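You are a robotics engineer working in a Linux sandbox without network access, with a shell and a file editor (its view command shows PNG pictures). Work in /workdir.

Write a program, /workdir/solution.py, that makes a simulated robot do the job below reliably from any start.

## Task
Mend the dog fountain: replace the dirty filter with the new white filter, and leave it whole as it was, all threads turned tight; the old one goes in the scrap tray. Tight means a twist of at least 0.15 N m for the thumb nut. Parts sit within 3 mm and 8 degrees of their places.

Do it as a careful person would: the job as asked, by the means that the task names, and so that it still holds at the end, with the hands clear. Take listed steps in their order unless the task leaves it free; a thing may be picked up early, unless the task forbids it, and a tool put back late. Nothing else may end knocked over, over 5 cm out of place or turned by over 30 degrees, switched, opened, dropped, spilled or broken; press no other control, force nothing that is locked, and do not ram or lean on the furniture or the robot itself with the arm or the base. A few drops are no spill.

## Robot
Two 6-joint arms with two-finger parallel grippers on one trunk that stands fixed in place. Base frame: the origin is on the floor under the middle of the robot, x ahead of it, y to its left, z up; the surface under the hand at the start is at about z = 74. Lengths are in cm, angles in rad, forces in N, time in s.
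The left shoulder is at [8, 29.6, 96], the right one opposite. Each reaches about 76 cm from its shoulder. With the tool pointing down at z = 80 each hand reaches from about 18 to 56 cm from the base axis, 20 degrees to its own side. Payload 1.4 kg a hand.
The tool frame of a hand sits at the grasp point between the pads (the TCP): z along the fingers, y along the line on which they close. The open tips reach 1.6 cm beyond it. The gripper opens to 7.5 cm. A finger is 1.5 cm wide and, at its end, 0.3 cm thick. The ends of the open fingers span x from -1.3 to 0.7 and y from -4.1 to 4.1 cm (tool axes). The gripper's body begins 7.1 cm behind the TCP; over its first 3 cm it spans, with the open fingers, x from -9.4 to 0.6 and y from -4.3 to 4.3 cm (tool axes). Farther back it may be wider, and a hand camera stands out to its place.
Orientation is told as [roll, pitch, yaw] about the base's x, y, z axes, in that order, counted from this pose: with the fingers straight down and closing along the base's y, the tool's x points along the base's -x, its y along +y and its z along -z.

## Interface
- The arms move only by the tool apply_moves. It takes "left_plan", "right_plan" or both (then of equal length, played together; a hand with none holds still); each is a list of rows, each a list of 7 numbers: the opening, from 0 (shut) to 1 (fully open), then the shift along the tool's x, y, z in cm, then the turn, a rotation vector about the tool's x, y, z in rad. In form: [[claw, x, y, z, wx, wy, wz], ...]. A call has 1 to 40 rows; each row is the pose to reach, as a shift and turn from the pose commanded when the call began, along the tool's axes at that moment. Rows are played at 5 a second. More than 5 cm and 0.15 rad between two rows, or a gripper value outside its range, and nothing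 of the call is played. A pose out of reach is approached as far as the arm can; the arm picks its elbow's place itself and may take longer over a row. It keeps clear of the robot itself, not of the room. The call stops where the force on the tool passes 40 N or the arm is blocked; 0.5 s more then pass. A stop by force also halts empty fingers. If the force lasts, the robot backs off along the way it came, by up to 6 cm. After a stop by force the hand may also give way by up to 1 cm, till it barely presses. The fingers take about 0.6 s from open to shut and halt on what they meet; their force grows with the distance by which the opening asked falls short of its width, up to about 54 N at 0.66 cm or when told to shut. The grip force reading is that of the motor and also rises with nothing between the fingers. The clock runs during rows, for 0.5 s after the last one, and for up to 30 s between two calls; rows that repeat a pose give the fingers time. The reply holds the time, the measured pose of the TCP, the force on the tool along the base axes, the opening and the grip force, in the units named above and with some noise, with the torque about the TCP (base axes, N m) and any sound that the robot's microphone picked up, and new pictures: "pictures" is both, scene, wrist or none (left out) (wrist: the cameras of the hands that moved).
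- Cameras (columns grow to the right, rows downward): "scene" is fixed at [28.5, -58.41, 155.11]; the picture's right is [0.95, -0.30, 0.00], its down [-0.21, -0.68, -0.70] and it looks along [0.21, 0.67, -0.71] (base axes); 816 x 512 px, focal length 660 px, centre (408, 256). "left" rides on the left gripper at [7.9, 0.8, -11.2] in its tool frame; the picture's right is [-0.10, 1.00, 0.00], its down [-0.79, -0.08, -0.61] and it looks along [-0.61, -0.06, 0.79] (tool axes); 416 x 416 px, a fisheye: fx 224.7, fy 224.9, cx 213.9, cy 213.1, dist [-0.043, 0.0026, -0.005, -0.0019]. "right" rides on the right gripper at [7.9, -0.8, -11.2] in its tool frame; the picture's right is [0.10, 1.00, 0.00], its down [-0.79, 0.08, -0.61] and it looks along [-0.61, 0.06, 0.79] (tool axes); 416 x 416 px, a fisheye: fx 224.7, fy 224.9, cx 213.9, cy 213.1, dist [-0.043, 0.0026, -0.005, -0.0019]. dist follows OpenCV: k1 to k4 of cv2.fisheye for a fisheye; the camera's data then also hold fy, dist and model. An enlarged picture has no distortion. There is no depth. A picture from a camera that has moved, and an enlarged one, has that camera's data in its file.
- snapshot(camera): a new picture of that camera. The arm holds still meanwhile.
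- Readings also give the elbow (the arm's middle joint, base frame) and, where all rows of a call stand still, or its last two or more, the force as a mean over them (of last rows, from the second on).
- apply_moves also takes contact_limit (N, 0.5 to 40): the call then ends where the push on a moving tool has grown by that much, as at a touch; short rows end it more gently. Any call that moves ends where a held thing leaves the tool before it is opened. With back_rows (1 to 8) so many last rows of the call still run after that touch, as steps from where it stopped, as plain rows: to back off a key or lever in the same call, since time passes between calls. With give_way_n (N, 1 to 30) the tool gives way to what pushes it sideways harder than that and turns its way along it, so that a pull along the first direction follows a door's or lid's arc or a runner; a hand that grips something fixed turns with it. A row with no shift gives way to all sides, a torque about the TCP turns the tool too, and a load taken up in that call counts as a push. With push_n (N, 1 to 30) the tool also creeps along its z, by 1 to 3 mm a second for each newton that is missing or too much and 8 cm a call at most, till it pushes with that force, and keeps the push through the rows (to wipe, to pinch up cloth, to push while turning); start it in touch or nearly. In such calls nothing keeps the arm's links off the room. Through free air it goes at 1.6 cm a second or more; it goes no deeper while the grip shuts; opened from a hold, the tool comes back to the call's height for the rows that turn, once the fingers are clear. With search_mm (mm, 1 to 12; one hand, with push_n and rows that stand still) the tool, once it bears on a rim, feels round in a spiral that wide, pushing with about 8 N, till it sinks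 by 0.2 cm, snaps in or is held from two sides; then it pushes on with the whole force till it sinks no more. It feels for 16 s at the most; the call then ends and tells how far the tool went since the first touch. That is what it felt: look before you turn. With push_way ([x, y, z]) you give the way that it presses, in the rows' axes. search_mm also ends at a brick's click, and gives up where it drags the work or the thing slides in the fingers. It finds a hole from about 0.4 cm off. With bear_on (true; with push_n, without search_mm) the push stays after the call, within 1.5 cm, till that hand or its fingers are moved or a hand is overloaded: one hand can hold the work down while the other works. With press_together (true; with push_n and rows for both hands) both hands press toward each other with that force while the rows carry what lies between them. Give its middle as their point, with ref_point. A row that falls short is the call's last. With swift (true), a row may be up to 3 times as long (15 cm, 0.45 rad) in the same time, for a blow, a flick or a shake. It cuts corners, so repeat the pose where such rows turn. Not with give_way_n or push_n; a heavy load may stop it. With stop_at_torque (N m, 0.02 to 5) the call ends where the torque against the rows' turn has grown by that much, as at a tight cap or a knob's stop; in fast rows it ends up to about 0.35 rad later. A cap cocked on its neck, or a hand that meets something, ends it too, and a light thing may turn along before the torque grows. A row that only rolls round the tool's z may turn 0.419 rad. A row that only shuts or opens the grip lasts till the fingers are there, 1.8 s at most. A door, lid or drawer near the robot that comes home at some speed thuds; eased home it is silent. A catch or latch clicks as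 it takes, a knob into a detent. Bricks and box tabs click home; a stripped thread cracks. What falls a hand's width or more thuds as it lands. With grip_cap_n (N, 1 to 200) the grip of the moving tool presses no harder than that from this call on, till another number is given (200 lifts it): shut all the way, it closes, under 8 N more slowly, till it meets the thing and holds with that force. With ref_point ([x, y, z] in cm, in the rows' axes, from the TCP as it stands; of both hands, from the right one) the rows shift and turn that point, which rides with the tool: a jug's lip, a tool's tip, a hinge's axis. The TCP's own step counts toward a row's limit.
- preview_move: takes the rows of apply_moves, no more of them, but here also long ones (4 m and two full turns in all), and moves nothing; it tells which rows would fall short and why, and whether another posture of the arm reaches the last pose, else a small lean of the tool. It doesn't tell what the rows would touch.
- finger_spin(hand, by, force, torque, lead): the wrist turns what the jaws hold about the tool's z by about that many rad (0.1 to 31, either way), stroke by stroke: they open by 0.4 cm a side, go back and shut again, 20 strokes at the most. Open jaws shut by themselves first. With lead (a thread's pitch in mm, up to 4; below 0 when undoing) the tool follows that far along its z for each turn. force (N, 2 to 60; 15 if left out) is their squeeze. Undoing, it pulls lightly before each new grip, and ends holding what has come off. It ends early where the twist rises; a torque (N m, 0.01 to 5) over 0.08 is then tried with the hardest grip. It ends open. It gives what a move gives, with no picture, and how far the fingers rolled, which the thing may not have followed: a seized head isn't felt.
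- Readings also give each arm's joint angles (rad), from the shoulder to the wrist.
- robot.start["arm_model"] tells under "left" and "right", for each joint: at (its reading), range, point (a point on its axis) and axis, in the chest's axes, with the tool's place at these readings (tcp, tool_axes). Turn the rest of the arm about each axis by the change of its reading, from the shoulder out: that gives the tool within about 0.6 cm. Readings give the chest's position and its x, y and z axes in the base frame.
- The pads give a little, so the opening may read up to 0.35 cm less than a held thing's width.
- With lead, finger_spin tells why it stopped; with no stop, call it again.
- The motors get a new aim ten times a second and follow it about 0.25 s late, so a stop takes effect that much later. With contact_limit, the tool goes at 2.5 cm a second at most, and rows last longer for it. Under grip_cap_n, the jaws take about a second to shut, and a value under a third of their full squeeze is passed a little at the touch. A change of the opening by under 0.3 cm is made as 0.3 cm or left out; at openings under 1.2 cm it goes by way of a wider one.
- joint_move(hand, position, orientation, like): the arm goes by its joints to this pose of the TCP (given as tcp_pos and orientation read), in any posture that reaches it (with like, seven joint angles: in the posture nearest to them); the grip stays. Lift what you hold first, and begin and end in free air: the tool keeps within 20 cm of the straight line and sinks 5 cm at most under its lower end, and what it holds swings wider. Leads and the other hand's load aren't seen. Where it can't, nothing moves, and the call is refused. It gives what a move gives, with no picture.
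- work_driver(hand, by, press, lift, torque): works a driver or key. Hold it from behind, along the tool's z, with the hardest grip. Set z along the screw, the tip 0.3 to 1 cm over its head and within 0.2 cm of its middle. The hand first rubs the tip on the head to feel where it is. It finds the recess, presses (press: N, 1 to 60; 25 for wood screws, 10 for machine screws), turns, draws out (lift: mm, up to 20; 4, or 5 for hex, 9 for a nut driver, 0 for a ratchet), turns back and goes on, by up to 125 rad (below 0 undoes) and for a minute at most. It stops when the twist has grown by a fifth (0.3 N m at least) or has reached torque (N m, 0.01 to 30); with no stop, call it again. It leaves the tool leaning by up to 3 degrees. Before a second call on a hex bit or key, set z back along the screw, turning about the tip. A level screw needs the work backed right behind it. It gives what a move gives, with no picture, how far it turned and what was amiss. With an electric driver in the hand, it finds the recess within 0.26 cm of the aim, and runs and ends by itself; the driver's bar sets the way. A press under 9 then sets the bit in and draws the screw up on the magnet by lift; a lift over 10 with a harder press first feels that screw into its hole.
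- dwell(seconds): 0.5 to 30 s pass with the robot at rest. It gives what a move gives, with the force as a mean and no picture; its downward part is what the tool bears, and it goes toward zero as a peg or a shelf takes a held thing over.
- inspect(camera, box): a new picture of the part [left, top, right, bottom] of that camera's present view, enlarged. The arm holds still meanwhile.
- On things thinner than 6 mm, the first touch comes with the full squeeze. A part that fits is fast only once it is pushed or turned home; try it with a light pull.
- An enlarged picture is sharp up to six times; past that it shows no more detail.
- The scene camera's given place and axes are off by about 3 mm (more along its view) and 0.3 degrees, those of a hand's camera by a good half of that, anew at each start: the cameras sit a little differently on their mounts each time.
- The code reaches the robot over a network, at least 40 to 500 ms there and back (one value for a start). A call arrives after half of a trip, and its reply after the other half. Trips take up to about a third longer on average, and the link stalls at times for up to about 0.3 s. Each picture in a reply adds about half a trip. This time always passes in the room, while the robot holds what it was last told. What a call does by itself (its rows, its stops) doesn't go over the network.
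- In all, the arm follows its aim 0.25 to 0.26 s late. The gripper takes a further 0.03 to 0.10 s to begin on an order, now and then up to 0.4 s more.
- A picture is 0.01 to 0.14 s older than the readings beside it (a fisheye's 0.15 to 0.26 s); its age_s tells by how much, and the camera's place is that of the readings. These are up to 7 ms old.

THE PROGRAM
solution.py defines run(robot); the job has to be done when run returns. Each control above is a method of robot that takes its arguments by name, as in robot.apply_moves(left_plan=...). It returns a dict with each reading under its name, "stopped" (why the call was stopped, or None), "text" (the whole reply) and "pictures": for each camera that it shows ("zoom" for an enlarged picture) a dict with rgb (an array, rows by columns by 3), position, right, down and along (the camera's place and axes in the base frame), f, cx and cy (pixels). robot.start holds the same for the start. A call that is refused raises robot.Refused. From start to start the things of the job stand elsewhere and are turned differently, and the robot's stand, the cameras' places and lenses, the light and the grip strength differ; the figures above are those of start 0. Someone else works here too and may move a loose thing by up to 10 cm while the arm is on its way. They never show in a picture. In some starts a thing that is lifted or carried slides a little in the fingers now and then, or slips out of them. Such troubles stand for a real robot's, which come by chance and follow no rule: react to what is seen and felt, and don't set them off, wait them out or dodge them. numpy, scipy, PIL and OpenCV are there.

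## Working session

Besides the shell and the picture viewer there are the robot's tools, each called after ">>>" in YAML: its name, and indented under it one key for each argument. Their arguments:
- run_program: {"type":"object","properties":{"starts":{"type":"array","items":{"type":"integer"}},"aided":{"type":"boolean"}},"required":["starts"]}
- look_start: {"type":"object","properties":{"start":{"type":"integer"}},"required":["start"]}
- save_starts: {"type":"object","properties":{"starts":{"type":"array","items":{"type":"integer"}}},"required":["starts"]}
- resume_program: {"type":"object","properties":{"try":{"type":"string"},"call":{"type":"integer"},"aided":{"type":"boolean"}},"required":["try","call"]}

Start 0 reads:
time: 0.0
left_tcp_pos: [30.94, 24.78, 100.41]
left_orientation: [0.003, -0.007, -0.009]
left_ft_force: [-0.4, 0.6, -0.1]
left_torque: [0.01, 0.0, 0.01]
left_grip_width: 7.5
left_gripper_force: 0.0
left_joint angles: [0.18, 0.096, 0.0, 1.628, 1.412, 1.574, 0.171]
left_elbow: [10.51, 29.2, 122.3]
right_tcp_pos: [26.24, -7.49, 100.45]
right_orientation: [0.01, 0.0, 0.007]
right_ft_force: [-0.1, 0.1, 0.1]
right_torque: [0.05, -0.01, 0.03]
right_grip_width: 7.5
right_gripper_force: 0.1
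right_joint angles: [0.737, 0.236, 0.0, 1.463, 1.436, 1.562, 0.73]
right_elbow: [11.98, -24.52, 121.69]
chest position: [0.02, 0.01, 96.03]
chest axes: [[1.0, -0.0002, 0.0], [0.0002, 1.0, 0.0], [0.0, 0.0, 1.0]]
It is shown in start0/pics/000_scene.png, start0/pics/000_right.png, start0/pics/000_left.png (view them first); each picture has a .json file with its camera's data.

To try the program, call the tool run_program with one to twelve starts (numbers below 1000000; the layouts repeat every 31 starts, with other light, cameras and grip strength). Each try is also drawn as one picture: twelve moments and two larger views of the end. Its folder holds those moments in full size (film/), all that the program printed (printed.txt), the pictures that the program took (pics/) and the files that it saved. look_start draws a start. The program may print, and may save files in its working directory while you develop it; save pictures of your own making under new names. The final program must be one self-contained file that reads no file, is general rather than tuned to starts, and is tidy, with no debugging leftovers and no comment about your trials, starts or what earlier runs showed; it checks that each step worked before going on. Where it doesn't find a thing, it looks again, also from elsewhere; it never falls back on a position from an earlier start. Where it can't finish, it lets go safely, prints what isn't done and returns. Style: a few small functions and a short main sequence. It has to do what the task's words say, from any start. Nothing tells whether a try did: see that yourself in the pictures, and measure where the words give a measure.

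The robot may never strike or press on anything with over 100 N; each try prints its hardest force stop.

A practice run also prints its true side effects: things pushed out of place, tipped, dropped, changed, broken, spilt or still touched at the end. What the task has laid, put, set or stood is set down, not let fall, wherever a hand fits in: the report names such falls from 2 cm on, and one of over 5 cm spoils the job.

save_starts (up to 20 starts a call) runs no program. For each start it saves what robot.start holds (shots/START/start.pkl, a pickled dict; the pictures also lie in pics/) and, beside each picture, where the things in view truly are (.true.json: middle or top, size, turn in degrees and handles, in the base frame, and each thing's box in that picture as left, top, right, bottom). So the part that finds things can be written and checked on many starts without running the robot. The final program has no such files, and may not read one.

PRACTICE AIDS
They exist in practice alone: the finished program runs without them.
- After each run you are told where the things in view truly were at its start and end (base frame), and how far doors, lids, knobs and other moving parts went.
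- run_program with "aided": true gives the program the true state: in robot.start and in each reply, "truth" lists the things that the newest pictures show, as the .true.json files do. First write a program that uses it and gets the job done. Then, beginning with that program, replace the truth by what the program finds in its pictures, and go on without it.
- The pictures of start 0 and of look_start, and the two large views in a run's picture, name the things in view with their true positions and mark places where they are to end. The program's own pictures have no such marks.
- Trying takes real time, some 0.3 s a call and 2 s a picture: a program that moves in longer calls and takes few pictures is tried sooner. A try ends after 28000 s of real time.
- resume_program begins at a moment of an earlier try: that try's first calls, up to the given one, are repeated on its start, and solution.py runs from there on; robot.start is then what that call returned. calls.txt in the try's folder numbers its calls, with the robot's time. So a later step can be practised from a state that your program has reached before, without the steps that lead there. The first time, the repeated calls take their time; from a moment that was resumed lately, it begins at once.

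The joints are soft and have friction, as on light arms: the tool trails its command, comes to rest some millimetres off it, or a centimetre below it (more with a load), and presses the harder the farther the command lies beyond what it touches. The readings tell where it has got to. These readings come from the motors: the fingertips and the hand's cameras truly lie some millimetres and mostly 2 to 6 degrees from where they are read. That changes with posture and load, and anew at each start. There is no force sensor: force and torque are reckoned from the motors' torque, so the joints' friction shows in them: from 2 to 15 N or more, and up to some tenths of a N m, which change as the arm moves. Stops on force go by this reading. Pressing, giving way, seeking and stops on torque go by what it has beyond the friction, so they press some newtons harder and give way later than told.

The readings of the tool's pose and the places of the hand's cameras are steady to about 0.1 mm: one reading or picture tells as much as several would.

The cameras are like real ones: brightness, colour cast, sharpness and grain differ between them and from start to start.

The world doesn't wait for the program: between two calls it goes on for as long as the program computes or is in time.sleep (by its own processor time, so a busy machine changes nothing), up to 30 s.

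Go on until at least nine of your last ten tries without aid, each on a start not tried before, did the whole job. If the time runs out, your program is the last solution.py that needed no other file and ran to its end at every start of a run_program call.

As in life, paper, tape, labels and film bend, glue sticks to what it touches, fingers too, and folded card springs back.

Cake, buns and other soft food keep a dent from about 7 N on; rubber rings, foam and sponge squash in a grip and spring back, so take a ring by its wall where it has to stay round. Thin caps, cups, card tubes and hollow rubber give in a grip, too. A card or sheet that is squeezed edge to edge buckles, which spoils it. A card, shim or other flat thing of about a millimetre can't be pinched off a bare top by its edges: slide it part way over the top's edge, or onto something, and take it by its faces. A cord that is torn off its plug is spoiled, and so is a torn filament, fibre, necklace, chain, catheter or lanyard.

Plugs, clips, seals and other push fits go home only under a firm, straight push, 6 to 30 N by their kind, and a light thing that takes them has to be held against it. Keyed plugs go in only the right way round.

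```bash
cd /workdir; ls -laR . | head -50; cat start0/pics/*.json; nproc; free -g; python3 -c "import cv2, numpy, scipy; print(cv2.__version__, numpy.__version__, scipy.__version__)"
```

```text
.:
total 16
drwxr-xr-x  4 agent agent 4096 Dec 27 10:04 .
drwxr-xr-x 22 root  root  4096 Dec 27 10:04 ..
drwxr-xr-x  2 agent agent 4096 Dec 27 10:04 pics
drwxr-xr-x  3 agent agent 4096 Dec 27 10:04 start0

./pics:
total 8
drwxr-xr-x 2 agent agent 4096 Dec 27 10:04 .
drwxr-xr-x 4 agent agent 4096 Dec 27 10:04 ..

./start0:
total 12
drwxr-xr-x 3 agent agent 4096 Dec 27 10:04 .
drwxr-xr-x 4 agent agent 4096 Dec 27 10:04 ..
drwxr-xr-x 2 agent agent 4096 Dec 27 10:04 pics

./start0/pics:
total 1120
drwxr-xr-x 2 agent agent   4096 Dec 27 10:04 .
drwxr-xr-x 3 agent agent   4096 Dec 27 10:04 ..
-rw-r--r-- 1 agent agent    269 Jan  1  1970 000_left.json
-rw-r--r-- 1 agent agent 273254 Jan  1  1970 000_left.png
-rw-r--r-- 1 agent agent    272 Jan  1  1970 000_right.json
-rw-r--r-- 1 agent agent 268455 Jan  1  1970 000_right.png
-rw-r--r-- 1 agent agent    196 Jan  1  1970 000_scene.json
-rw-r--r-- 1 agent agent 580814 Jan  1  1970 000_scene.png
{"position": [23.05, 25.56, 111.66], "right": [0.106, 0.9944, 0.004], "down": [0.783, -0.086, 0.6161], "along": [0.6129, -0.0621, -0.7876], "f": 224.7, "cx": 213.9, "cy": 213.1, "fy": 224.9, "dist": [-0.043, 0.0026, -0.005, -0.0019], "model": "fisheye", "age_s": 0.208}{"position": [18.26, -8.47, 111.61], "right": [-0.1043, 0.9945, 0.0114], "down": [0.7876, 0.0756, 0.6116], "along": [0.6074, 0.0727, -0.7911], "f": 224.7, "cx": 213.9, "cy": 213.1, "fy": 224.9, "dist": [-0.043, 0.0026, -0.005, -0.0019], "model": "fisheye", "age_s": 0.187}{"position": [28.5, -58.41, 155.11], "right": [0.9549, -0.2969, 0.0], "down": [-0.2115, -0.6804, -0.7017], "along":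 [0.2083, 0.6701, -0.7125], "f": 660.0, "cx": 408.0, "cy": 256.0, "age_s": 0.079}2
               total        used        free      shared  buff/cache   available
Mem:               3           0           3           0           0           3
Swap:              0           0           0
4.12.0 2.3.5 1.16.1
```

View /workdir/start0/pics/000_scene.png

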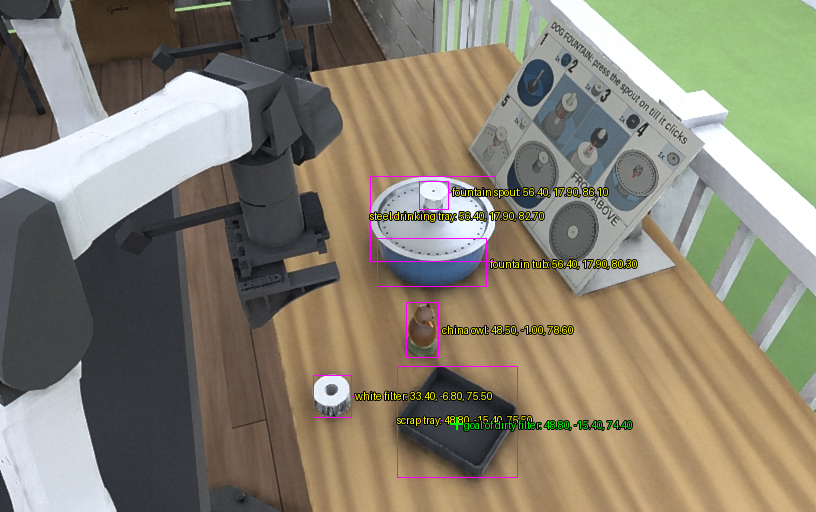

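View /workdir/start0/pics/000_right.png

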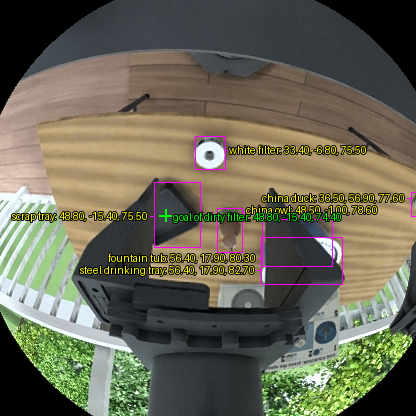

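View /workdir/start0/pics/000_left.png

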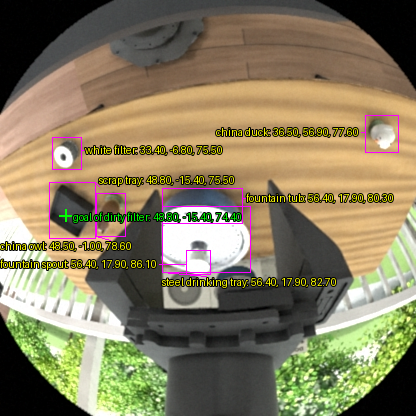

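```bash
cd /workdir; cat > solution.py <<'EOF'
import numpy as np, cv2, pickle
def run(robot):
    s = robot.start
    print({k:(v if k not in ('pictures','text') else None) for k,v in s.items()})
    print(s['text'])
    for i,box in enumerate([[460,10,720,300],[500,20,620,160],[560,60,700,220],[360,160,510,300],[300,360,370,430]]):
        r = robot.inspect(camera='scene', box=box)
        z = r['pictures']['zoom']
        print({k:(v if k!='rgb' else v.shape) for k,v in z.items()})
        print(r['text'])
EOF
```

```text
(no output)
```

>>> run_program:
  starts: [0]
  aided: true

```text
start 0: the program ran to its end; ended at 1 s after 5 calls; force stops 0; side effects: none; picture: runs/001_start0/film.png
truly, at the start (base frame, cm): fountain tub middle [56.4, 17.9, 80.3], turned -123.0 degrees; white filter middle [33.4, -6.8, 75.5], turned 62.0 degrees; steel drinking tray middle [56.4, 17.9, 82.7], turned -123.0 degrees; fountain spout middle [56.4, 17.9, 86.1], turned -123.0 degrees; scrap top [48.8, -15.4, 74.4], turned -51.0 degrees; china owl middle [48.5, -1.0, 78.6], turned -79.0 degrees; scrap tray middle [48.8, -15.4, 75.5], turned -51.0 degrees; china duck middle [36.5, 56.9, 77.6], turned -86.0 degrees
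truly, at the end (base frame, cm): fountain tub middle [56.4, 17.9, 80.3], turned -123.0 degrees; white filter middle [33.4, -6.8, 75.5], turned 62.0 degrees; steel drinking tray middle [56.4, 17.9, 82.7], turned -123.0 degrees; fountain spout middle [56.4, 17.9, 86.1], turned -123.0 degrees; scrap top [48.8, -15.4, 74.4], turned -51.0 degrees; china owl middle [48.5, -1.0, 78.6], turned -79.0 degrees; scrap tray middle [48.8, -15.4, 75.5], turned -51.0 degrees; china duck middle [36.5, 56.9, 77.6], turned -86.0 degrees
2, 0.7404, 0.0], [-0.6722, 0.7404, 0.0], [-0.7404, -0.6722, -0.0066], [-0.0004, 0.0103, -0.9999]], 'slides': [False, False, False, False, False, False, False], 'tcp': [26.24, -7.49, 4.46], 'tool_axes': [[-1.0, -0.0077, 0.0004], [-0.0077, 0.9999, 0.0103], [-0.0004, 0.0103, -0.9999]]}}}
time: 0.0
left_tcp_pos: [30.94, 24.78, 100.41]
left_orientation: [0.003, -0.007, -0.009]
left_ft_force: [-0.4, 0.6, -0.1]
left_torque: [0.01, 0.0, 0.01]
left_grip_width: 7.5
left_gripper_force: 0.0
left_joint angles: [0.18, 0.096, 0.0, 1.628, 1.412, 1.574, 0.171]
left_elbow: [10.51, 29.2, 122.3]
right_tcp_pos: [26.24, -7.49, 100.45]
right_orientation: [0.01, 0.0, 0.007]
right_ft_force: [-0.1, 0.1, 0.1]
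right_torque: [0.05, -0.01, 0.03]
right_grip_width: 7.5
right_gripper_force: 0.1
right_joint angles: [0.737, 0.236, 0.0, 1.463, 1.436, 1.562, 0.73]
right_elbow: [11.98, -24.52, 121.69]
chest position: [0.02, 0.01, 96.03]
chest axes: [[1.0, -0.0002, 0.0], [0.0002, 1.0, 0.0], [0.0, 0.0, 1.0]]
{'position': array([ 28.5 , -58.41, 155.11]), 'right': array([ 0.9549, -0.2969,  0.    ]), 'down': array([-0.2115, -0.6804, -0.7017]), 'along': array([ 0.2083,  0.6701, -0.7125]), 'f': 1165.2, 'cx': 95.7, 'cy': 434.3, 'age_s': 0.092, 'rgb': (512, 816, 3)}
1.77 times; it has an f, cx and cy of its own
{'position': array([ 28.5 , -58.41, 155.11]), 'right': array([ 0.9549, -0.2969,  0.    ]), 'down': array([-0.2115, -0.6804, -0.7017]), 'along': array([ 0.2083,  0.6701, -0.7125]), 'f': 2413.6, 'cx': -147.9, 'cy': 863.1, 'age_s': 0.053, 'rgb': (512, 816, 3)}
3.66 times; it has an f, cx and cy of its own
{'position': array([ 28.5 , -58.41, 155.11]), 'right': array([ 0.9549, -0.2969,  0.    ]), 'down': array([-0.2115, -0.6804, -0.7017]), 'along': array([ 0.2083,  0.6701, -0.7125]), 'f': 2111.9, 'cx': -302.4, 'cy': 627.2, 'age_s': 0.09, 'rgb': (512, 816, 3)}
3.20 times; it has an f, cx and cy of its own
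{'position': array([ 28.5 , -58.41, 155.11]), 'right': array([ 0.9549, -0.2969,  0.    ]), 'down': array([-0.2115, -0.6804, -0.7017]), 'along': array([ 0.2083,  0.6701, -0.7125]), 'f': 2413.6, 'cx': 309.3, 'cy': 351.1, 'age_s': 0.117, 'rgb': (512, 816, 3)}
3.66 times; it has an f, cx and cy of its own
{'position': array([ 28.5 , -58.41, 155.11]), 'right': array([ 0.9549, -0.2969,  0.    ]), 'down': array([-0.2115, -0.6804, -0.7017]), 'along': array([ 0.2083,  0.6701, -0.7125]), 'f': 4827.1, 'cx': 941.9, 'cy': -760.7, 'age_s': 0.057, 'rgb': (512, 816, 3)}
7.31 times; it has an f, cx and cy of its own
```

>>> save_starts:
  starts: [0,1,2,3,4,5,6,7,8,9,10,11,12,13,14,15,16,17,18,19]

```text
shots/0: start.pkl, pics/000_scene.true.json, pics/000_right.true.json, pics/000_left.true.json
shots/1: start.pkl, pics/000_scene.true.json, pics/000_right.true.json, pics/000_left.true.json
shots/2: start.pkl, pics/000_scene.true.json, pics/000_right.true.json, pics/000_left.true.json
shots/3: start.pkl, pics/000_scene.true.json, pics/000_right.true.json, pics/000_left.true.json
shots/4: start.pkl, pics/000_scene.true.json, pics/000_right.true.json, pics/000_left.true.json
shots/5: start.pkl, pics/000_scene.true.json, pics/000_right.true.json, pics/000_left.true.json
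shots/6: start.pkl, pics/000_scene.true.json, pics/000_right.true.json, pics/000_left.true.json
shots/7: start.pkl, pics/000_scene.true.json, pics/000_right.true.json, pics/000_left.true.json
shots/8: start.pkl, pics/000_scene.true.json, pics/000_right.true.json, pics/000_left.true.json
shots/9: start.pkl, pics/000_scene.true.json, pics/000_right.true.json, pics/000_left.true.json
shots/10: start.pkl, pics/000_scene.true.json, pics/000_right.true.json, pics/000_left.true.json
shots/11: start.pkl, pics/000_scene.true.json, pics/000_right.true.json, pics/000_left.true.json
shots/12: start.pkl, pics/000_scene.true.json, pics/000_right.true.json, pics/000_left.true.json
shots/13: start.pkl, pics/000_scene.true.json, pics/000_right.true.json, pics/000_left.true.json
shots/14: start.pkl, pics/000_scene.true.json, pics/000_right.true.json, pics/000_left.true.json
shots/15: start.pkl, pics/000_scene.true.json, pics/000_right.true.json, pics/000_left.true.json
shots/16: start.pkl, pics/000_scene.true.json, pics/000_right.true.json, pics/000_left.true.json
shots/17: start.pkl, pics/000_scene.true.json, pics/000_right.true.json, pics/000_left.true.json
shots/18: start.pkl, pics/000_scene.true.json, pics/000_right.true.json, pics/000_left.true.json
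shots/19: start.pkl, pics/000_scene.true.json, pics/000_right.true.json, pics/000_left.true.json
```

```bash
cd /workdir; ls -R runs/001_start0; cat runs/001_start0/calls.txt; head -c 7000 runs/001_start0/printed.txt; echo; cat shots/0/pics/000_scene.true.json
```

```text
runs/001_start0:
calls.txt
film
film.png
pics
printed.txt
solution.py

runs/001_start0/film:
00_0s.png
01_0s.png
02_0s.png
03_0s.png
04_0s.png
05_0s.png
06_1s.png
07_1s.png
08_1s.png
09_1s.png
10_1s.png
11_1s.png

runs/001_start0/pics:
000_left.json
000_left.png
000_right.json
000_right.png
000_scene.json
000_scene.png
001_zoom.json
001_zoom.png
002_zoom.json
002_zoom.png
003_zoom.json
003_zoom.png
004_zoom.json
004_zoom.png
005_zoom.json
005_zoom.png
1 0.1 s inspect
2 0.2 s inspect
3 0.4 s inspect
4 0.6 s inspect
5 0.7 s inspect
{'stopped': None, 'text': None, 'time': 0.0, 'left_tcp_pos': [30.94, 24.78, 100.41], 'left_orientation': [0.003, -0.007, -0.009], 'left_ft_force': [-0.4, 0.6, -0.1], 'left_torque': [0.01, 0.0, 0.01], 'left_grip_width': 7.5, 'left_gripper_force': 0.0, 'left_joint angles': [0.18, 0.096, 0.0, 1.628, 1.412, 1.574, 0.171], 'left_elbow': [10.51, 29.2, 122.3], 'right_tcp_pos': [26.24, -7.49, 100.45], 'right_orientation': [0.01, 0.0, 0.007], 'right_ft_force': [-0.1, 0.1, 0.1], 'right_torque': [0.05, -0.01, 0.03], 'right_grip_width': 7.5, 'right_gripper_force': 0.1, 'right_joint angles': [0.737, 0.236, 0.0, 1.463, 1.436, 1.562, 0.73], 'right_elbow': [11.98, -24.52, 121.69], 'chest position': [0.02, 0.01, 96.03], 'chest axes': [[1.0, -0.0002, 0.0], [0.0002, 1.0, 0.0], [0.0, 0.0, 1.0]], 'truth': [{'name': 'fountain tub', 'centre': [56.4, 17.9, 80.3], 'size': [20.0, 20.0, 12.6], 'yaw': -123.0, 'tilt': 0, 'foot_top_z': [74.0, 86.6]}, {'name': 'white filter', 'centre': [33.4, -6.8, 75.5],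 'size': [5.1, 4.8, 3.0], 'yaw': 62.0, 'tilt': 0, 'foot_top_z': [74.0, 77.0]}, {'name': 'steel drinking tray', 'centre': [56.4, 17.9, 82.7], 'size': [20.8, 20.8, 3.5], 'yaw': -123.0, 'tilt': 0, 'foot_top_z': [81.0, 84.5]}, {'name': 'fountain spout', 'centre': [56.4, 17.9, 86.1], 'size': [4.6, 4.6, 3.0], 'yaw': -123.0, 'tilt': 0, 'foot_top_z': [84.5, 87.6]}, {'name': 'scrap', 'top': [48.8, -15.4, 74.4], 'size': [12.4, 10.4], 'yaw': -51.0}, {'name': 'china owl', 'centre': [48.5, -1.0, 78.6], 'size': [4.8, 4.8, 9.2], 'yaw': -79.0, 'tilt': 0, 'foot_top_z': [74.0, 83.2]}, {'name': 'scrap tray', 'centre': [48.8, -15.4, 75.5], 'size': [13.0, 11.0, 3.0], 'yaw': -51.0, 'tilt': 0, 'foot_top_z': [74.0, 77.0]}, {'name': 'china duck', 'centre': [36.5, 56.9, 77.6], 'size': [6.3, 4.8, 7.2], 'yaw': -86.0, 'tilt': 0, 'foot_top_z': [74.0, 81.2]}], 'pictures': None, 'arm_model': {'left': {'at': [0.1789, 0.09599, 0.0, 1.62769, 1.41162, 1.57481, 0.17087], 'range': [[-2.58309, 3.01942], [-1.53589, 2.05949], [0.0, 0.0], [0.03491, 3.05433], [-1.53589, 1.53589], [0.03491, 3.10669], [-2.05949, 2.05949]], 'point': [[6.0, 30.0, -4.09], [7.97, 29.64, 0.0], [7.97, 29.64, 0.0], [10.46, 29.19, 26.28], [35.19, 24.72, 28.48], [39.12, 24.01, 21.1], [35.26, 24.72, 17.55]], 'axis': [[0.0, 0.0, -1.0], [0.1779, 0.984, 0.0], [0.0, 0.0, 0.0], [0.1779, 0.984, 0.0], [0.1779, 0.984, 0.0], [0.984, -0.1779, 0.0063], [-0.0069, -0.0028, 1.0]], 'slides': [False, False, False, False, False, False, False], 'tcp': [30.95, 24.8, 4.42], 'tool_axes': [[-0.9999, 0.008, -0.0069], [0.0079, 1.0, 0.0029], [0.0069, 0.0028, -1.0]]}, 'right': {'at': [0.73723, 0.23597, 0.0, 1.46293, 1.43606, 1.56277, 0.72937], 'range': [[-2.58309, 3.01942], [-1.53589, 2.05949], [0.0, 0.0], [0.03491, 3.05433], [-1.53589, 1.53589], [0.03491, 3.10669],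 [-2.05949, 2.05949]], 'point': [[6.0, -30.0, -4.09], [7.48, -28.65, 0.0], [7.48, -28.65, 0.0], [12.05, -24.51, 25.67], [30.61, -7.66, 28.49], [33.57, -4.97, 21.11], [30.64, -7.59, 17.56]], 'axis': [[0.0, 0.0, 1.0], [-0.6722, 0.7404, 0.0], [0.0, 0.0, 0.0], [-0.6722, 0.7404, 0.0], [-0.6722, 0.7404, 0.0], [-0.7404, -0.6722, -0.0066], [-0.0004, 0.0103, -0.9999]], 'slides': [False, False, False, False, False, False, False], 'tcp': [26.24, -7.49, 4.46], 'tool_axes': [[-1.0, -0.0077, 0.0004], [-0.0077, 0.9999, 0.0103], [-0.0004, 0.0103, -0.9999]]}}}
time: 0.0
left_tcp_pos: [30.94, 24.78, 100.41]
left_orientation: [0.003, -0.007, -0.009]
left_ft_force: [-0.4, 0.6, -0.1]
left_torque: [0.01, 0.0, 0.01]
left_grip_width: 7.5
left_gripper_force: 0.0
left_joint angles: [0.18, 0.096, 0.0, 1.628, 1.412, 1.574, 0.171]
left_elbow: [10.51, 29.2, 122.3]
right_tcp_pos: [26.24, -7.49, 100.45]
right_orientation: [0.01, 0.0, 0.007]
right_ft_force: [-0.1, 0.1, 0.1]
right_torque: [0.05, -0.01, 0.03]
right_grip_width: 7.5
right_gripper_force: 0.1
right_joint angles: [0.737, 0.236, 0.0, 1.463, 1.436, 1.562, 0.73]
right_elbow: [11.98, -24.52, 121.69]
chest position: [0.02, 0.01, 96.03]
chest axes: [[1.0, -0.0002, 0.0], [0.0002, 1.0, 0.0], [0.0, 0.0, 1.0]]
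{'position': array([ 28.5 , -58.41, 155.11]), 'right': array([ 0.9549, -0.2969,  0.    ]), 'down': array([-0.2115, -0.6804, -0.7017]), 'along': array([ 0.2083,  0.6701, -0.7125]), 'f': 1165.2, 'cx': 95.7, 'cy': 434.3, 'age_s': 0.092, 'rgb': (512, 816, 3)}
1.77 times; it has an f, cx and cy of its own
{'position': array([ 28.5 , -58.41, 155.11]), 'right': array([ 0.9549, -0.2969,  0.    ]), 'down': array([-0.2115, -0.6804, -0.7017]), 'along': array([ 0.2083,  0.6701, -0.7125]), 'f': 2413.6, 'cx': -147.9, 'cy': 863.1, 'age_s': 0.053, 'rgb': (512, 816, 3)}
3.66 times; it has an f, cx and cy of its own
{'position': array([ 28.5 , -58.41, 155.11]), 'right': array([ 0.9549, -0.2969,  0.    ]), 'down': array([-0.2115, -0.6804, -0.7017]), 'along': array([ 0.2083,  0.6701, -0.7125]), 'f': 2111.9, 'cx': -302.4, 'cy': 627.2, 'age_s': 0.09, 'rgb': (512, 816, 3)}
3.20 times; it has an f, cx and cy of its own
{'position': array([ 28.5 , -58.41, 155.11]), 'right': array([ 0.9549, -0.2969,  0.    ]), 'down': array([-0.2115, -0.6804, -0.7017]), 'along': array([ 0.2083,  0.6701, -0.7125]), 'f': 2413.6, 'cx': 309.3, 'cy': 351.1, 'age_s': 0.117, 'rgb': (512, 816, 3)}
3.66 times; it has an f, cx and cy of its own
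{'position': array([ 28.5 , -58.41, 155.11]), 'right': array([ 0.9549, -0.2969,  0.    ]), 'down': array([-0.2115, -0.6804, -0.7017]), 'along': array([ 0.2083,  0.6701, -0.7125]), 'f': 4827.1, 'cx': 941.9, 'cy': -760.7, 'age_s': 0.057, 'rgb': (512, 816, 3)}
7.31 times; it has an f, cx and cy of its own

{"time_s": 0.0, "things": [{"name": "fountain tub", "centre": [56.4, 17.9, 80.3], "size": [20.0, 20.0, 12.6], "yaw": -123.0, "tilt": 0, "foot_top_z": [74.0, 86.6], "box": [377, 238, 486, 286]}, {"name": "white filter", "centre": [33.4, -6.8, 75.5], "size": [5.1, 4.8, 3.0], "yaw": 62.0, "tilt": 0, "foot_top_z": [74.0, 77.0], "box": [313, 375, 351, 417]}, {"name": "steel drinking tray", "centre": [56.4, 17.9, 82.7], "size": [20.8, 20.8, 3.5], "yaw": -123.0, "tilt": 0, "foot_top_z": [81.0, 84.5], "box": [370, 176, 495, 261]}, {"name": "fountain spout", "centre": [56.4, 17.9, 86.1], "size": [4.6, 4.6, 3.0], "yaw": -123.0, "tilt": 0, "foot_top_z": [84.5, 87.6], "box": [419, 181, 448, 209]}, {"name": "scrap", "top": [48.8, -15.4, 74.4], "size": [12.4, 10.4], "yaw": -51.0}, {"name": "china owl", "centre": [48.5, -1.0, 78.6], "size": [4.8, 4.8, 9.2], "yaw": -79.0, "tilt": 0, "foot_top_z": [74.0, 83.2], "box": [406, 302, 438, 357]}, {"name": "scrap tray", "centre": [48.8, -15.4, 75.5], "size": [13.0, 11.0, 3.0], "yaw": -51.0, "tilt": 0, "foot_top_z": [74.0, 77.0], "box": [397, 366, 517, 477]}, {"name": "china duck", "centre": [36.5, 56.9, 77.6], "size": [6.3, 4.8, 7.2], "yaw": -86.0, "tilt": 0, "foot_top_z": [74.0, 81.2]}]}
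```

View /workdir/runs/001_start0/pics/001_zoom.png

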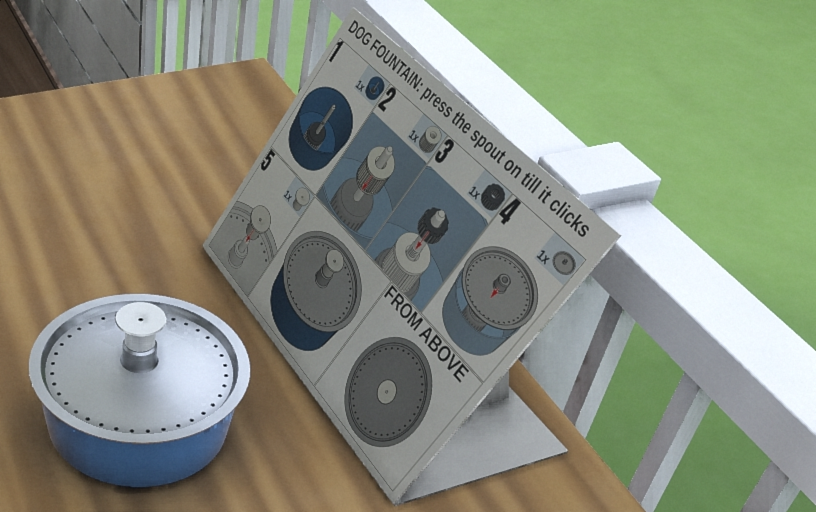

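View /workdir/runs/001_start0/pics/002_zoom.png

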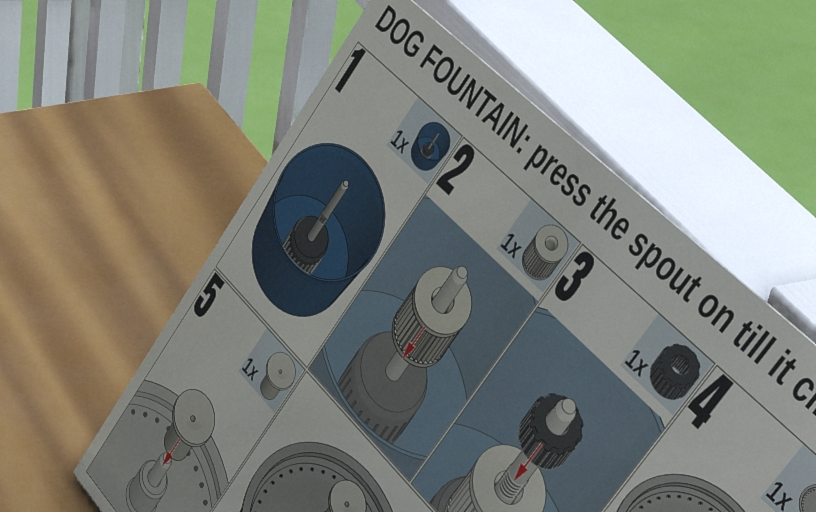

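View /workdir/runs/001_start0/pics/004_zoom.png

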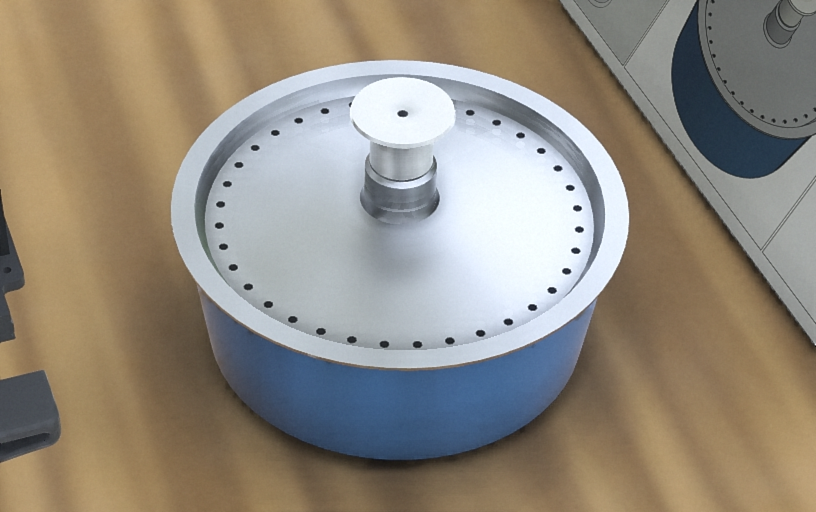

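>>> save_starts:
  starts: [20,21,22,23,24,25,26,27,28,29,30,31,32,33,34,35,36,37,38,39]

```text
shots/20: start.pkl, pics/000_scene.true.json, pics/000_right.true.json, pics/000_left.true.json
shots/21: start.pkl, pics/000_scene.true.json, pics/000_right.true.json, pics/000_left.true.json
shots/22: start.pkl, pics/000_scene.true.json, pics/000_right.true.json, pics/000_left.true.json
shots/23: start.pkl, pics/000_scene.true.json, pics/000_right.true.json, pics/000_left.true.json
shots/24: start.pkl, pics/000_scene.true.json, pics/000_right.true.json, pics/000_left.true.json
shots/25: start.pkl, pics/000_scene.true.json, pics/000_right.true.json, pics/000_left.true.json
shots/26: start.pkl, pics/000_scene.true.json, pics/000_right.true.json, pics/000_left.true.json
shots/27: start.pkl, pics/000_scene.true.json, pics/000_right.true.json, pics/000_left.true.json
shots/28: start.pkl, pics/000_scene.true.json, pics/000_right.true.json, pics/000_left.true.json
shots/29: start.pkl, pics/000_scene.true.json, pics/000_right.true.json, pics/000_left.true.json
shots/30: start.pkl, pics/000_scene.true.json, pics/000_right.true.json, pics/000_left.true.json
shots/31: start.pkl, pics/000_scene.true.json, pics/000_right.true.json, pics/000_left.true.json
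shots/32: start.pkl, pics/000_scene.true.json, pics/000_right.true.json, pics/000_left.true.json
shots/33: start.pkl, pics/000_scene.true.json, pics/000_right.true.json, pics/000_left.true.json
shots/34: start.pkl, pics/000_scene.true.json, pics/000_right.true.json, pics/000_left.true.json
shots/35: start.pkl, pics/000_scene.true.json, pics/000_right.true.json, pics/000_left.true.json
shots/36: start.pkl, pics/000_scene.true.json, pics/000_right.true.json, pics/000_left.true.json
shots/37: start.pkl, pics/000_scene.true.json, pics/000_right.true.json, pics/000_left.true.json
shots/38: start.pkl, pics/000_scene.true.json, pics/000_right.true.json, pics/000_left.true.json
shots/39: start.pkl, pics/000_scene.true.json, pics/000_right.true.json, pics/000_left.true.json
```

```bash
cd /workdir; mkdir -p tmp; cat > tmp/mont.py <<'EOF'
import pickle, json, numpy as np, cv2, glob
ims=[]
for s in range(20):
    d=pickle.load(open(f'shots/{s}/start.pkl','rb'))
    im=d['pictures']['scene']['rgb'][:,:,::-1].copy()
    im=cv2.resize(im,(408,256),interpolation=cv2.INTER_AREA)
    cv2.putText(im,str(s),(5,20),0,0.7,(0,0,255),2)
    ims.append(im)
cv2.imwrite('tmp/m.png',np.vstack([np.hstack(ims[i:i+4]) for i in range(0,20,4)]))
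EOF
python3 tmp/mont.py
```

```text
(no output)
```

View /workdir/tmp/m.png

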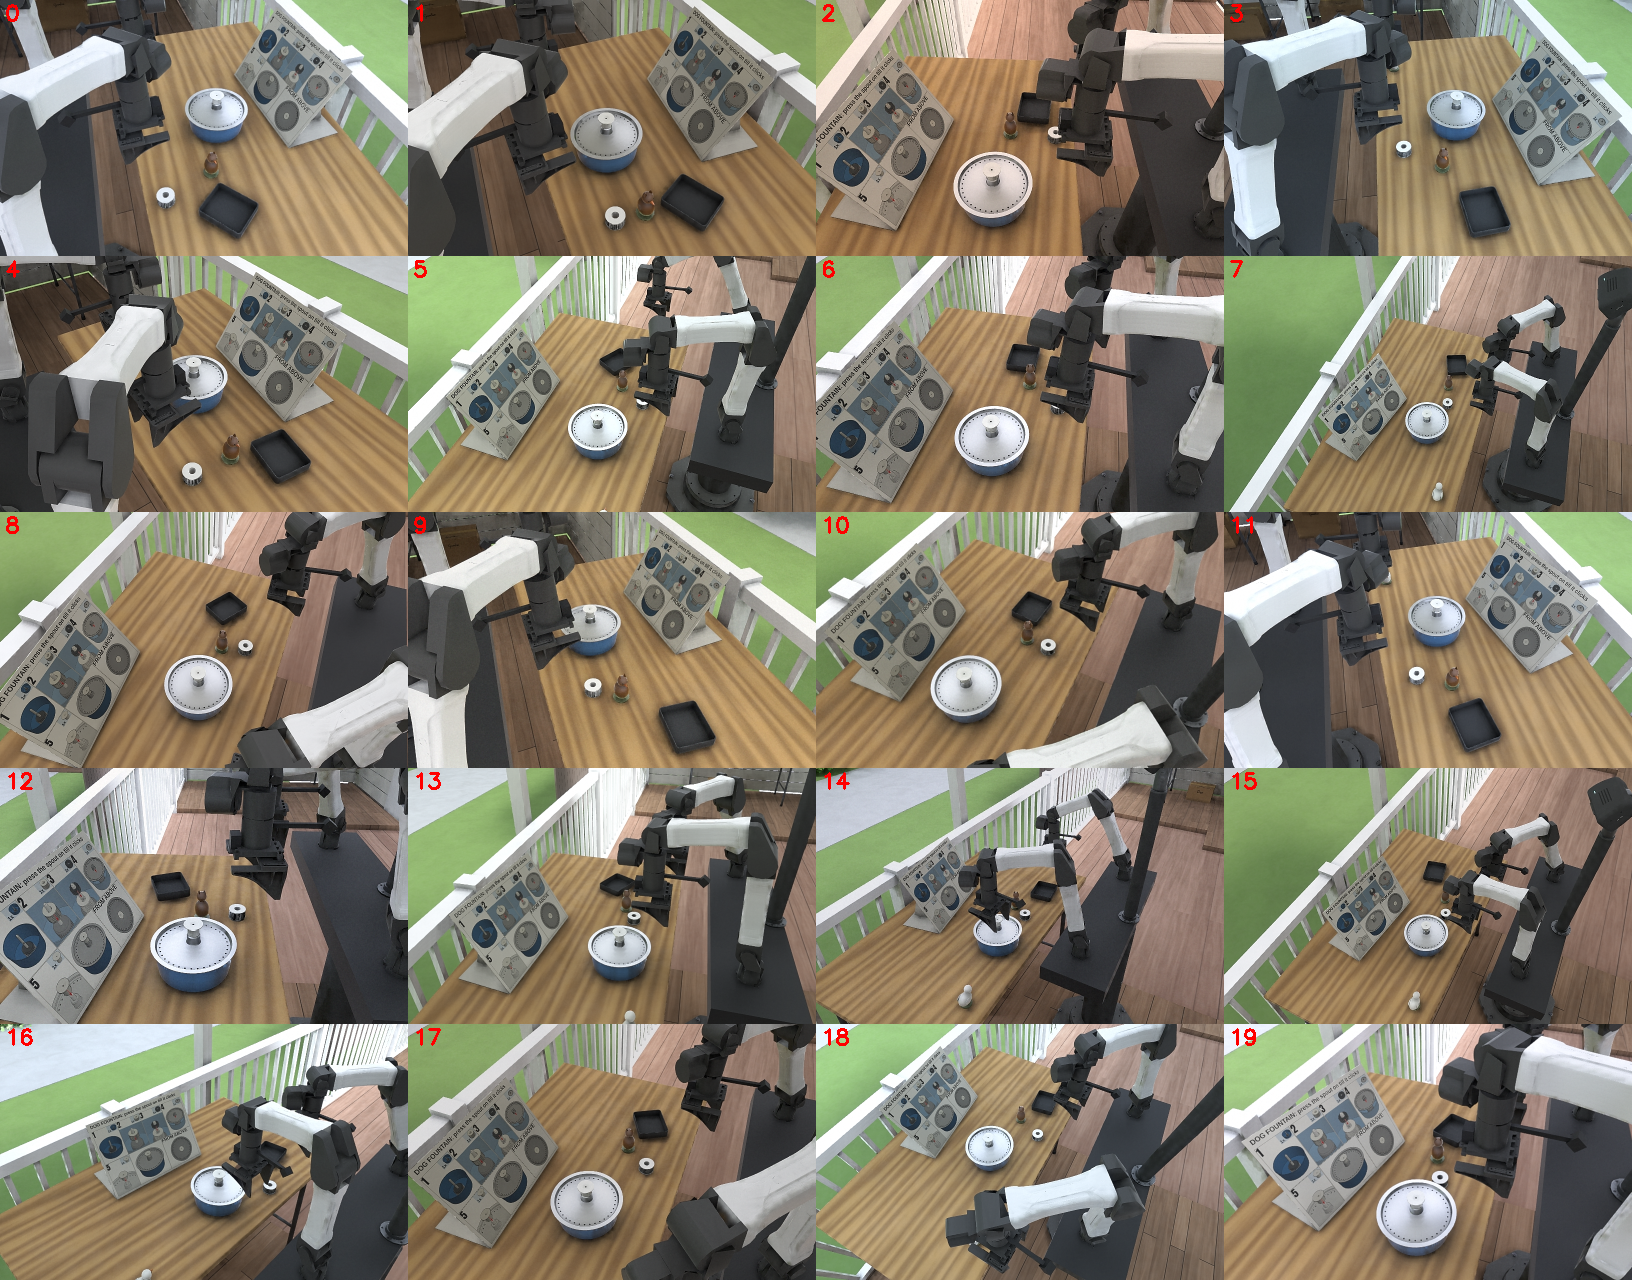

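```bash
cd /workdir; cat > tmp/tab.py <<'EOF'
import pickle, json, numpy as np, cv2, glob
for s in range(40):
    d=pickle.load(open(f'shots/{s}/start.pkl','rb'))
    T={}
    for c in ('scene','left','right'):
        for t in json.load(open(f'shots/{s}/pics/000_{c}.true.json'))['things']:
            T[t['name']]=t
    def f(n):
        if n not in T: return '      -      '
        c=T[n]['centre']; return '%5.1f,%5.1f'%(c[0],c[1])
    p=d['pictures']['scene']
    print(s,'tub',f('fountain tub'),T['fountain tub']['foot_top_z'],'flt',f('white filter'),'scr',f('scrap tray'),int(T['scrap tray']['yaw']),'owl',f('china owl'),'duck',f('china duck'),'cam',np.round(p['position']).astype(int),int(p['f']),'L',np.round(d['left_tcp_pos']).astype(int),'R',np.round(d['right_tcp_pos']).astype(int), [n for n in T if n not in ('fountain tub','white filter','scrap tray','china owl','china duck','scrap','steel drinking tray','fountain spout')])
    if s in (0,1,5,17): print([ (n,T[n]['size']) for n in T], d['chest position'])
EOF
python3 tmp/tab.py
```

```text
0 tub  56.4, 17.9 [74.0, 86.6] flt  33.4, -6.8 scr  48.8,-15.4 -51 owl  48.5, -1.0 duck  36.5, 56.9 cam [ 28 -58 155] 660 L [ 31  25 100] R [ 26  -7 100] []
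[('fountain tub', [20.0, 20.0, 12.6]), ('white filter', [5.1, 4.8, 3.0]), ('steel drinking tray', [20.8, 20.8, 3.5]), ('fountain spout', [4.6, 4.6, 3.0]), ('scrap', [12.4, 10.4]), ('china owl', [4.8, 4.8, 9.2]), ('scrap tray', [13.0, 11.0, 3.0]), ('china duck', [6.3, 4.8, 7.2])] [0.02, 0.01, 96.03]Traceback (most recent call last):
  File "/workdir/tmp/tab.py", line 12, in <module>
    print(s,'tub',f('fountain tub'),T['fountain tub']['foot_top_z'],'flt',f('white filter'),'scr',f('scrap tray'),int(T['scrap tray']['yaw']),'owl',f('china owl'),'duck',f('china duck'),'cam',np.round(p['position']).astype(int),int(p['f']),'L',np.round(d['left_tcp_pos']).astype(int),'R',np.round(d['right_tcp_pos']).astype(int), [n for n in T if n not in ('fountain tub','white filter','scrap tray','china owl','china duck','scrap','steel drinking tray','fountain spout')])
                                                                                                                      ~^^^^^^^^^^^^^^
KeyError: 'scrap tray'
```

```bash
cd /workdir; cat > tmp/tab.py <<'EOF'
import pickle, json, numpy as np, cv2, glob
for s in range(33):
    d=pickle.load(open(f'shots/{s}/start.pkl','rb'))
    T={}
    for c in ('scene','left','right'):
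        for t in json.load(open(f'shots/{s}/pics/000_{c}.true.json'))['things']:
            T[t['name']]=t
    def f(n):
        if n not in T: return '     -     '
        c=T[n].get('centre',T[n].get('top')); return '%5.1f,%5.1f'%(c[0],c[1])
    p=d['pictures']['scene']
    print(s,'tub',f('fountain tub'),T['fountain tub']['foot_top_z'][0],'flt',f('white filter'),'scr',f('scrap'),int(T['scrap']['yaw']) if 'scrap' in T else '','owl',f('china owl'),'duck',f('china duck'),'cam',np.round(p['position']).astype(int),int(p['f']),'L',np.round(d['left_tcp_pos']).astype(int),'R',np.round(d['right_tcp_pos']).astype(int), [n for n in T if n not in ('fountain tub','white filter','scrap tray','china owl','china duck','scrap','steel drinking tray','fountain spout')] or '')
    if s in (1,5): print([ (n,T[n]['size']) for n in T], d['chest position'])
EOF
python3 tmp/tab.py
```

```text
0 tub  56.4, 17.9 74.0 flt  33.4, -6.8 scr  48.8,-15.4 -51 owl  48.5, -1.0 duck  36.5, 56.9 cam [ 28 -58 155] 660 L [ 31  25 100] R [ 26  -7 100] 
1 tub  52.5, 17.8 74.0 flt  45.5, -5.3 scr  65.8, -8.5 -62 owl  53.5, -6.0 duck  41.5, 51.9 cam [ 27 -48 153] 703 L [ 33  22 100] R [ 27  -4 101] 
[('fountain tub', [20.0, 20.0, 12.6]), ('white filter', [5.1, 4.8, 3.0]), ('steel drinking tray', [20.8, 20.8, 3.5]), ('fountain spout', [4.6, 4.6, 3.0]), ('scrap', [12.4, 10.4]), ('china owl', [4.8, 4.8, 9.2]), ('china duck', [6.3, 4.8, 7.2])] [0.02, -0.02, 96.02]
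2 tub  55.9, 18.7 74.0 flt  38.8, -5.0 scr  45.9,-17.8 -95 owl  53.5, -6.0 duck  41.5, 52.0 cam [ 46  66 152] 645 L [ 32  23 100] R [ 27  -3 101] 
3 tub  56.6, 18.4 74.0 flt  36.9,  7.2 scr  57.0,-18.7 -87 owl  48.5, -1.0 duck  36.5, 56.9 cam [ 36 -58 150] 589 L [ 30  26 100] R [ 27  -6 101] 
4 tub  53.9, 19.9 74.0 flt  36.8, -5.4 scr  59.1,-13.7 -97 owl  48.5, -6.0 duck  36.5, 51.9 cam [ 11 -49 153] 703 L [ 33  22 100] R [ 27  -6 100] 
5 tub  48.8, 36.9 74.0 flt  38.0, 15.6 scr  55.0, -4.7 -121 owl  48.5,  9.0 duck  36.5, 67.0 cam [ 19 108 178] 703 L [ 25  38 103] R [ 40 -30  88] 
[('fountain tub', [20.0, 20.0, 12.6]), ('white filter', [5.1, 4.8, 3.0]), ('steel drinking tray', [20.8, 20.8, 3.5]), ('fountain spout', [4.6, 4.6, 3.0]), ('scrap', [12.4, 10.4]), ('scrap tray', [13.0, 11.0, 3.0]), ('china duck', [6.3, 4.8, 7.2]), ('china owl', [4.8, 4.8, 9.2])] [0.0, -0.0, 95.99]
6 tub  53.8, 23.0 74.0 flt  37.3,  3.0 scr  53.4,-18.6 -89 owl  48.5, -6.0 duck  36.5, 51.9 cam [ 35  75 154] 642 L [ 31  25 100] R [ 27  -4 100] 
7 tub  56.4, 21.9 74.0 flt  50.7,  5.5 scr  53.2,-21.7 -70 owl  53.5, -6.0 duck  41.5, 51.9 cam [ 27 108 224] 703 L [ 28  18 100] R [ 27  -5 100] 
8 tub  49.0, 19.4 74.0 flt  40.5, -3.4 scr  53.2,-19.6 -121 owl  48.5, -1.0 duck  36.5, 56.9 cam [ 29  66 165] 635 L [ 22  50 100] R [ 27  -5 101] 
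9 tub  48.3, 26.9 74.0 flt  41.5,  4.0 scr  60.5,-17.4 -96 owl  48.5, -1.0 duck  36.5, 56.9 cam [ 24 -58 150] 649 L [ 31  31 100] R [ 27  -3 101] 
10 tub  54.6, 17.7 74.0 flt  40.3,-10.4 scr  53.2,-24.7 -94 owl  48.5,-11.0 duck  36.5, 46.9 cam [ 17  57 167] 675 L [ 23  49 100] R [ 26  -7 100] 
11 tub  55.2, 18.8 74.0 flt  43.1, -0.8 scr  55.2,-21.1 -84 owl  53.5, -6.0 duck  41.5, 51.9 cam [ 34 -52 153] 568 L [ 32  24 100] R [ 27  -6 100] 
12 tub  49.2, 19.9 74.0 flt  37.9, -2.3 scr  60.3,-16.8 -69 owl  48.5, -1.0 duck  36.5, 57.0 cam [ 43  83 135] 693 L [ 32  22 100] R [ 27  -2 101] 
13 tub  44.9, 20.3 74.0 flt  44.0, -3.6 scr  55.8,-27.3 -116 owl  48.5,-11.0 duck  36.5, 47.0 cam [ 28 107 159] 703 L [ 30  26 100] R [ 27  -2 101] 
14 tub  42.9, 29.7 74.0 flt  40.9,  8.7 scr  41.5,-13.8 -84 owl  48.5,  4.0 duck  36.5, 62.0 cam [-20 124 181] 703 L [ 32  44 100] R [ 40 -30  88] 
15 tub  51.2, 26.6 74.0 flt  49.1,  8.5 scr  66.9,-16.7 -77 owl  53.5, -1.0 duck  41.5, 56.9 cam [  9 111 219] 703 L [ 30  26 100] R [ 27  -1 100] 
16 tub  50.8, 19.6 74.0 flt  40.0,  1.7 scr  52.4,-14.9 -80 owl  53.5,  4.0 duck  41.5, 61.9 cam [-11  90 172] 703 L [ 29  26 100] R [ 27  -1 101] 
17 tub  55.4, 24.4 74.0 flt  44.6,  0.8 scr  49.9,-20.2 -60 owl  53.5, -6.0 duck  41.5, 52.0 cam [ 28  74 159] 665 L [ 21  51 100] R [ 27  -1 101] 
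18 tub  56.0, 13.3 74.0 flt  41.6, -5.4 scr  47.4,-26.4 -83 owl  53.5,-11.0 duck  41.5, 46.9 cam [ 18  57 166] 471 L [ 24  48 100] R [ 26  -7 100] 
19 tub  45.8, 20.4 74.0 flt  44.6,  3.7 scr  46.7,-20.6 -107 owl  48.5, -6.0 duck  36.5, 51.9 cam [ 29  61 147] 593 L [ 26  21 103] R [ 27  -4 100] 
20 tub  41.8, 26.8 74.0 flt  37.8, -1.4 scr  60.1,-16.2 -115 owl  48.5, -1.0 duck  36.5, 57.0 cam [ 19 116 162] 703 L [ 30  26 100] R [ 40 -30  88] 
21 tub  56.1, 19.4 74.0 flt  45.6,-19.6 scr  61.1,-20.4 -117 owl  53.5, -6.0 duck  41.5, 51.9 cam [  -7 -104  203] 703 L [ 31  24 100] R [ 27  -7 100] 
22 tub  51.3, 30.3 74.0 flt  56.9, 12.7 scr  43.3, -9.0 -96 owl  48.5,  4.0 duck  36.5, 62.0 cam [ 11  75 136] 696 L [ 28  28 100] R [ 40 -30  88] 
23 tub  54.5, 16.8 74.0 flt  31.5,  1.1 scr  41.5,-27.4 -86 owl  48.5,-11.0 duck  36.5, 46.9 cam [  6  65 140] 703 L [ 32  24 100] R [ 26  -7 100] 
24 tub  52.7, 31.1 74.0 flt  39.6,  6.7 scr  51.9, -7.4 -83 owl  53.5,  9.0 duck      -      cam [ 40  97 151] 656 L [ 25  31 100] R [ 40 -30  88] 
25 tub  50.3, 23.7 74.0 flt  46.5,  6.4 scr  49.5,-17.0 -74 owl  53.5, -1.0 duck  41.5, 57.0 cam [ 46  74 156] 614 L [ 31  24 100] R [ 27  -3 101] 
26 tub  49.8, 25.4 74.0 flt  37.7, -9.5 scr  60.1,-18.4 -119 owl  48.5, -1.0 duck  36.5, 56.9 cam [  8  65 166] 497 L [ 20  52 100] R [ 27  -3 101] 
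27 tub  52.2, 20.1 74.0 flt  47.0,  1.6 scr  62.6,-16.5 -59 owl  48.5, -6.0 duck  36.5, 51.9 cam [ 27 -56 151] 680 L [ 30  25 100] R [ 27  -7 100] 
28 tub  52.6, 28.9 74.0 flt  35.1, -2.4 scr  50.4,-13.1 -96 owl  48.5,  4.0 duck  36.5, 62.0 cam [   6 -105  197] 703 L [ 34  28 100] R [ 40 -30  88] 
29 tub  53.5, 37.0 74.0 flt  35.7, 21.8 scr  40.6,-10.5 -83 owl  48.5,  4.0 duck  36.5, 62.0 cam [  0 -39 163] 644 L [ 26  30 100] R [ 40 -30  88] 
30 tub  48.4, 22.5 74.0 flt  36.7, -8.2 scr  60.6,-14.3 -93 owl  48.5, -1.0 duck  36.5, 57.0 cam [ 19 111 157] 703 L [ 32  24 100] R [ 27  -2 101] 
31 tub  56.4, 17.9 74.0 flt  33.4, -6.8 scr  48.8,-15.4 -51 owl  48.5, -1.0 duck  36.5, 56.9 cam [ 29 -62 151] 655 L [ 33  22 100] R [ 27  -4 100] 
32 tub  52.5, 17.8 74.0 flt  45.5, -5.3 scr  65.8, -8.5 -62 owl  53.5, -6.0 duck  41.5, 52.0 cam [ 43  81 155] 703 L [ 22  50 100] R [ 27  -3 101] 
```

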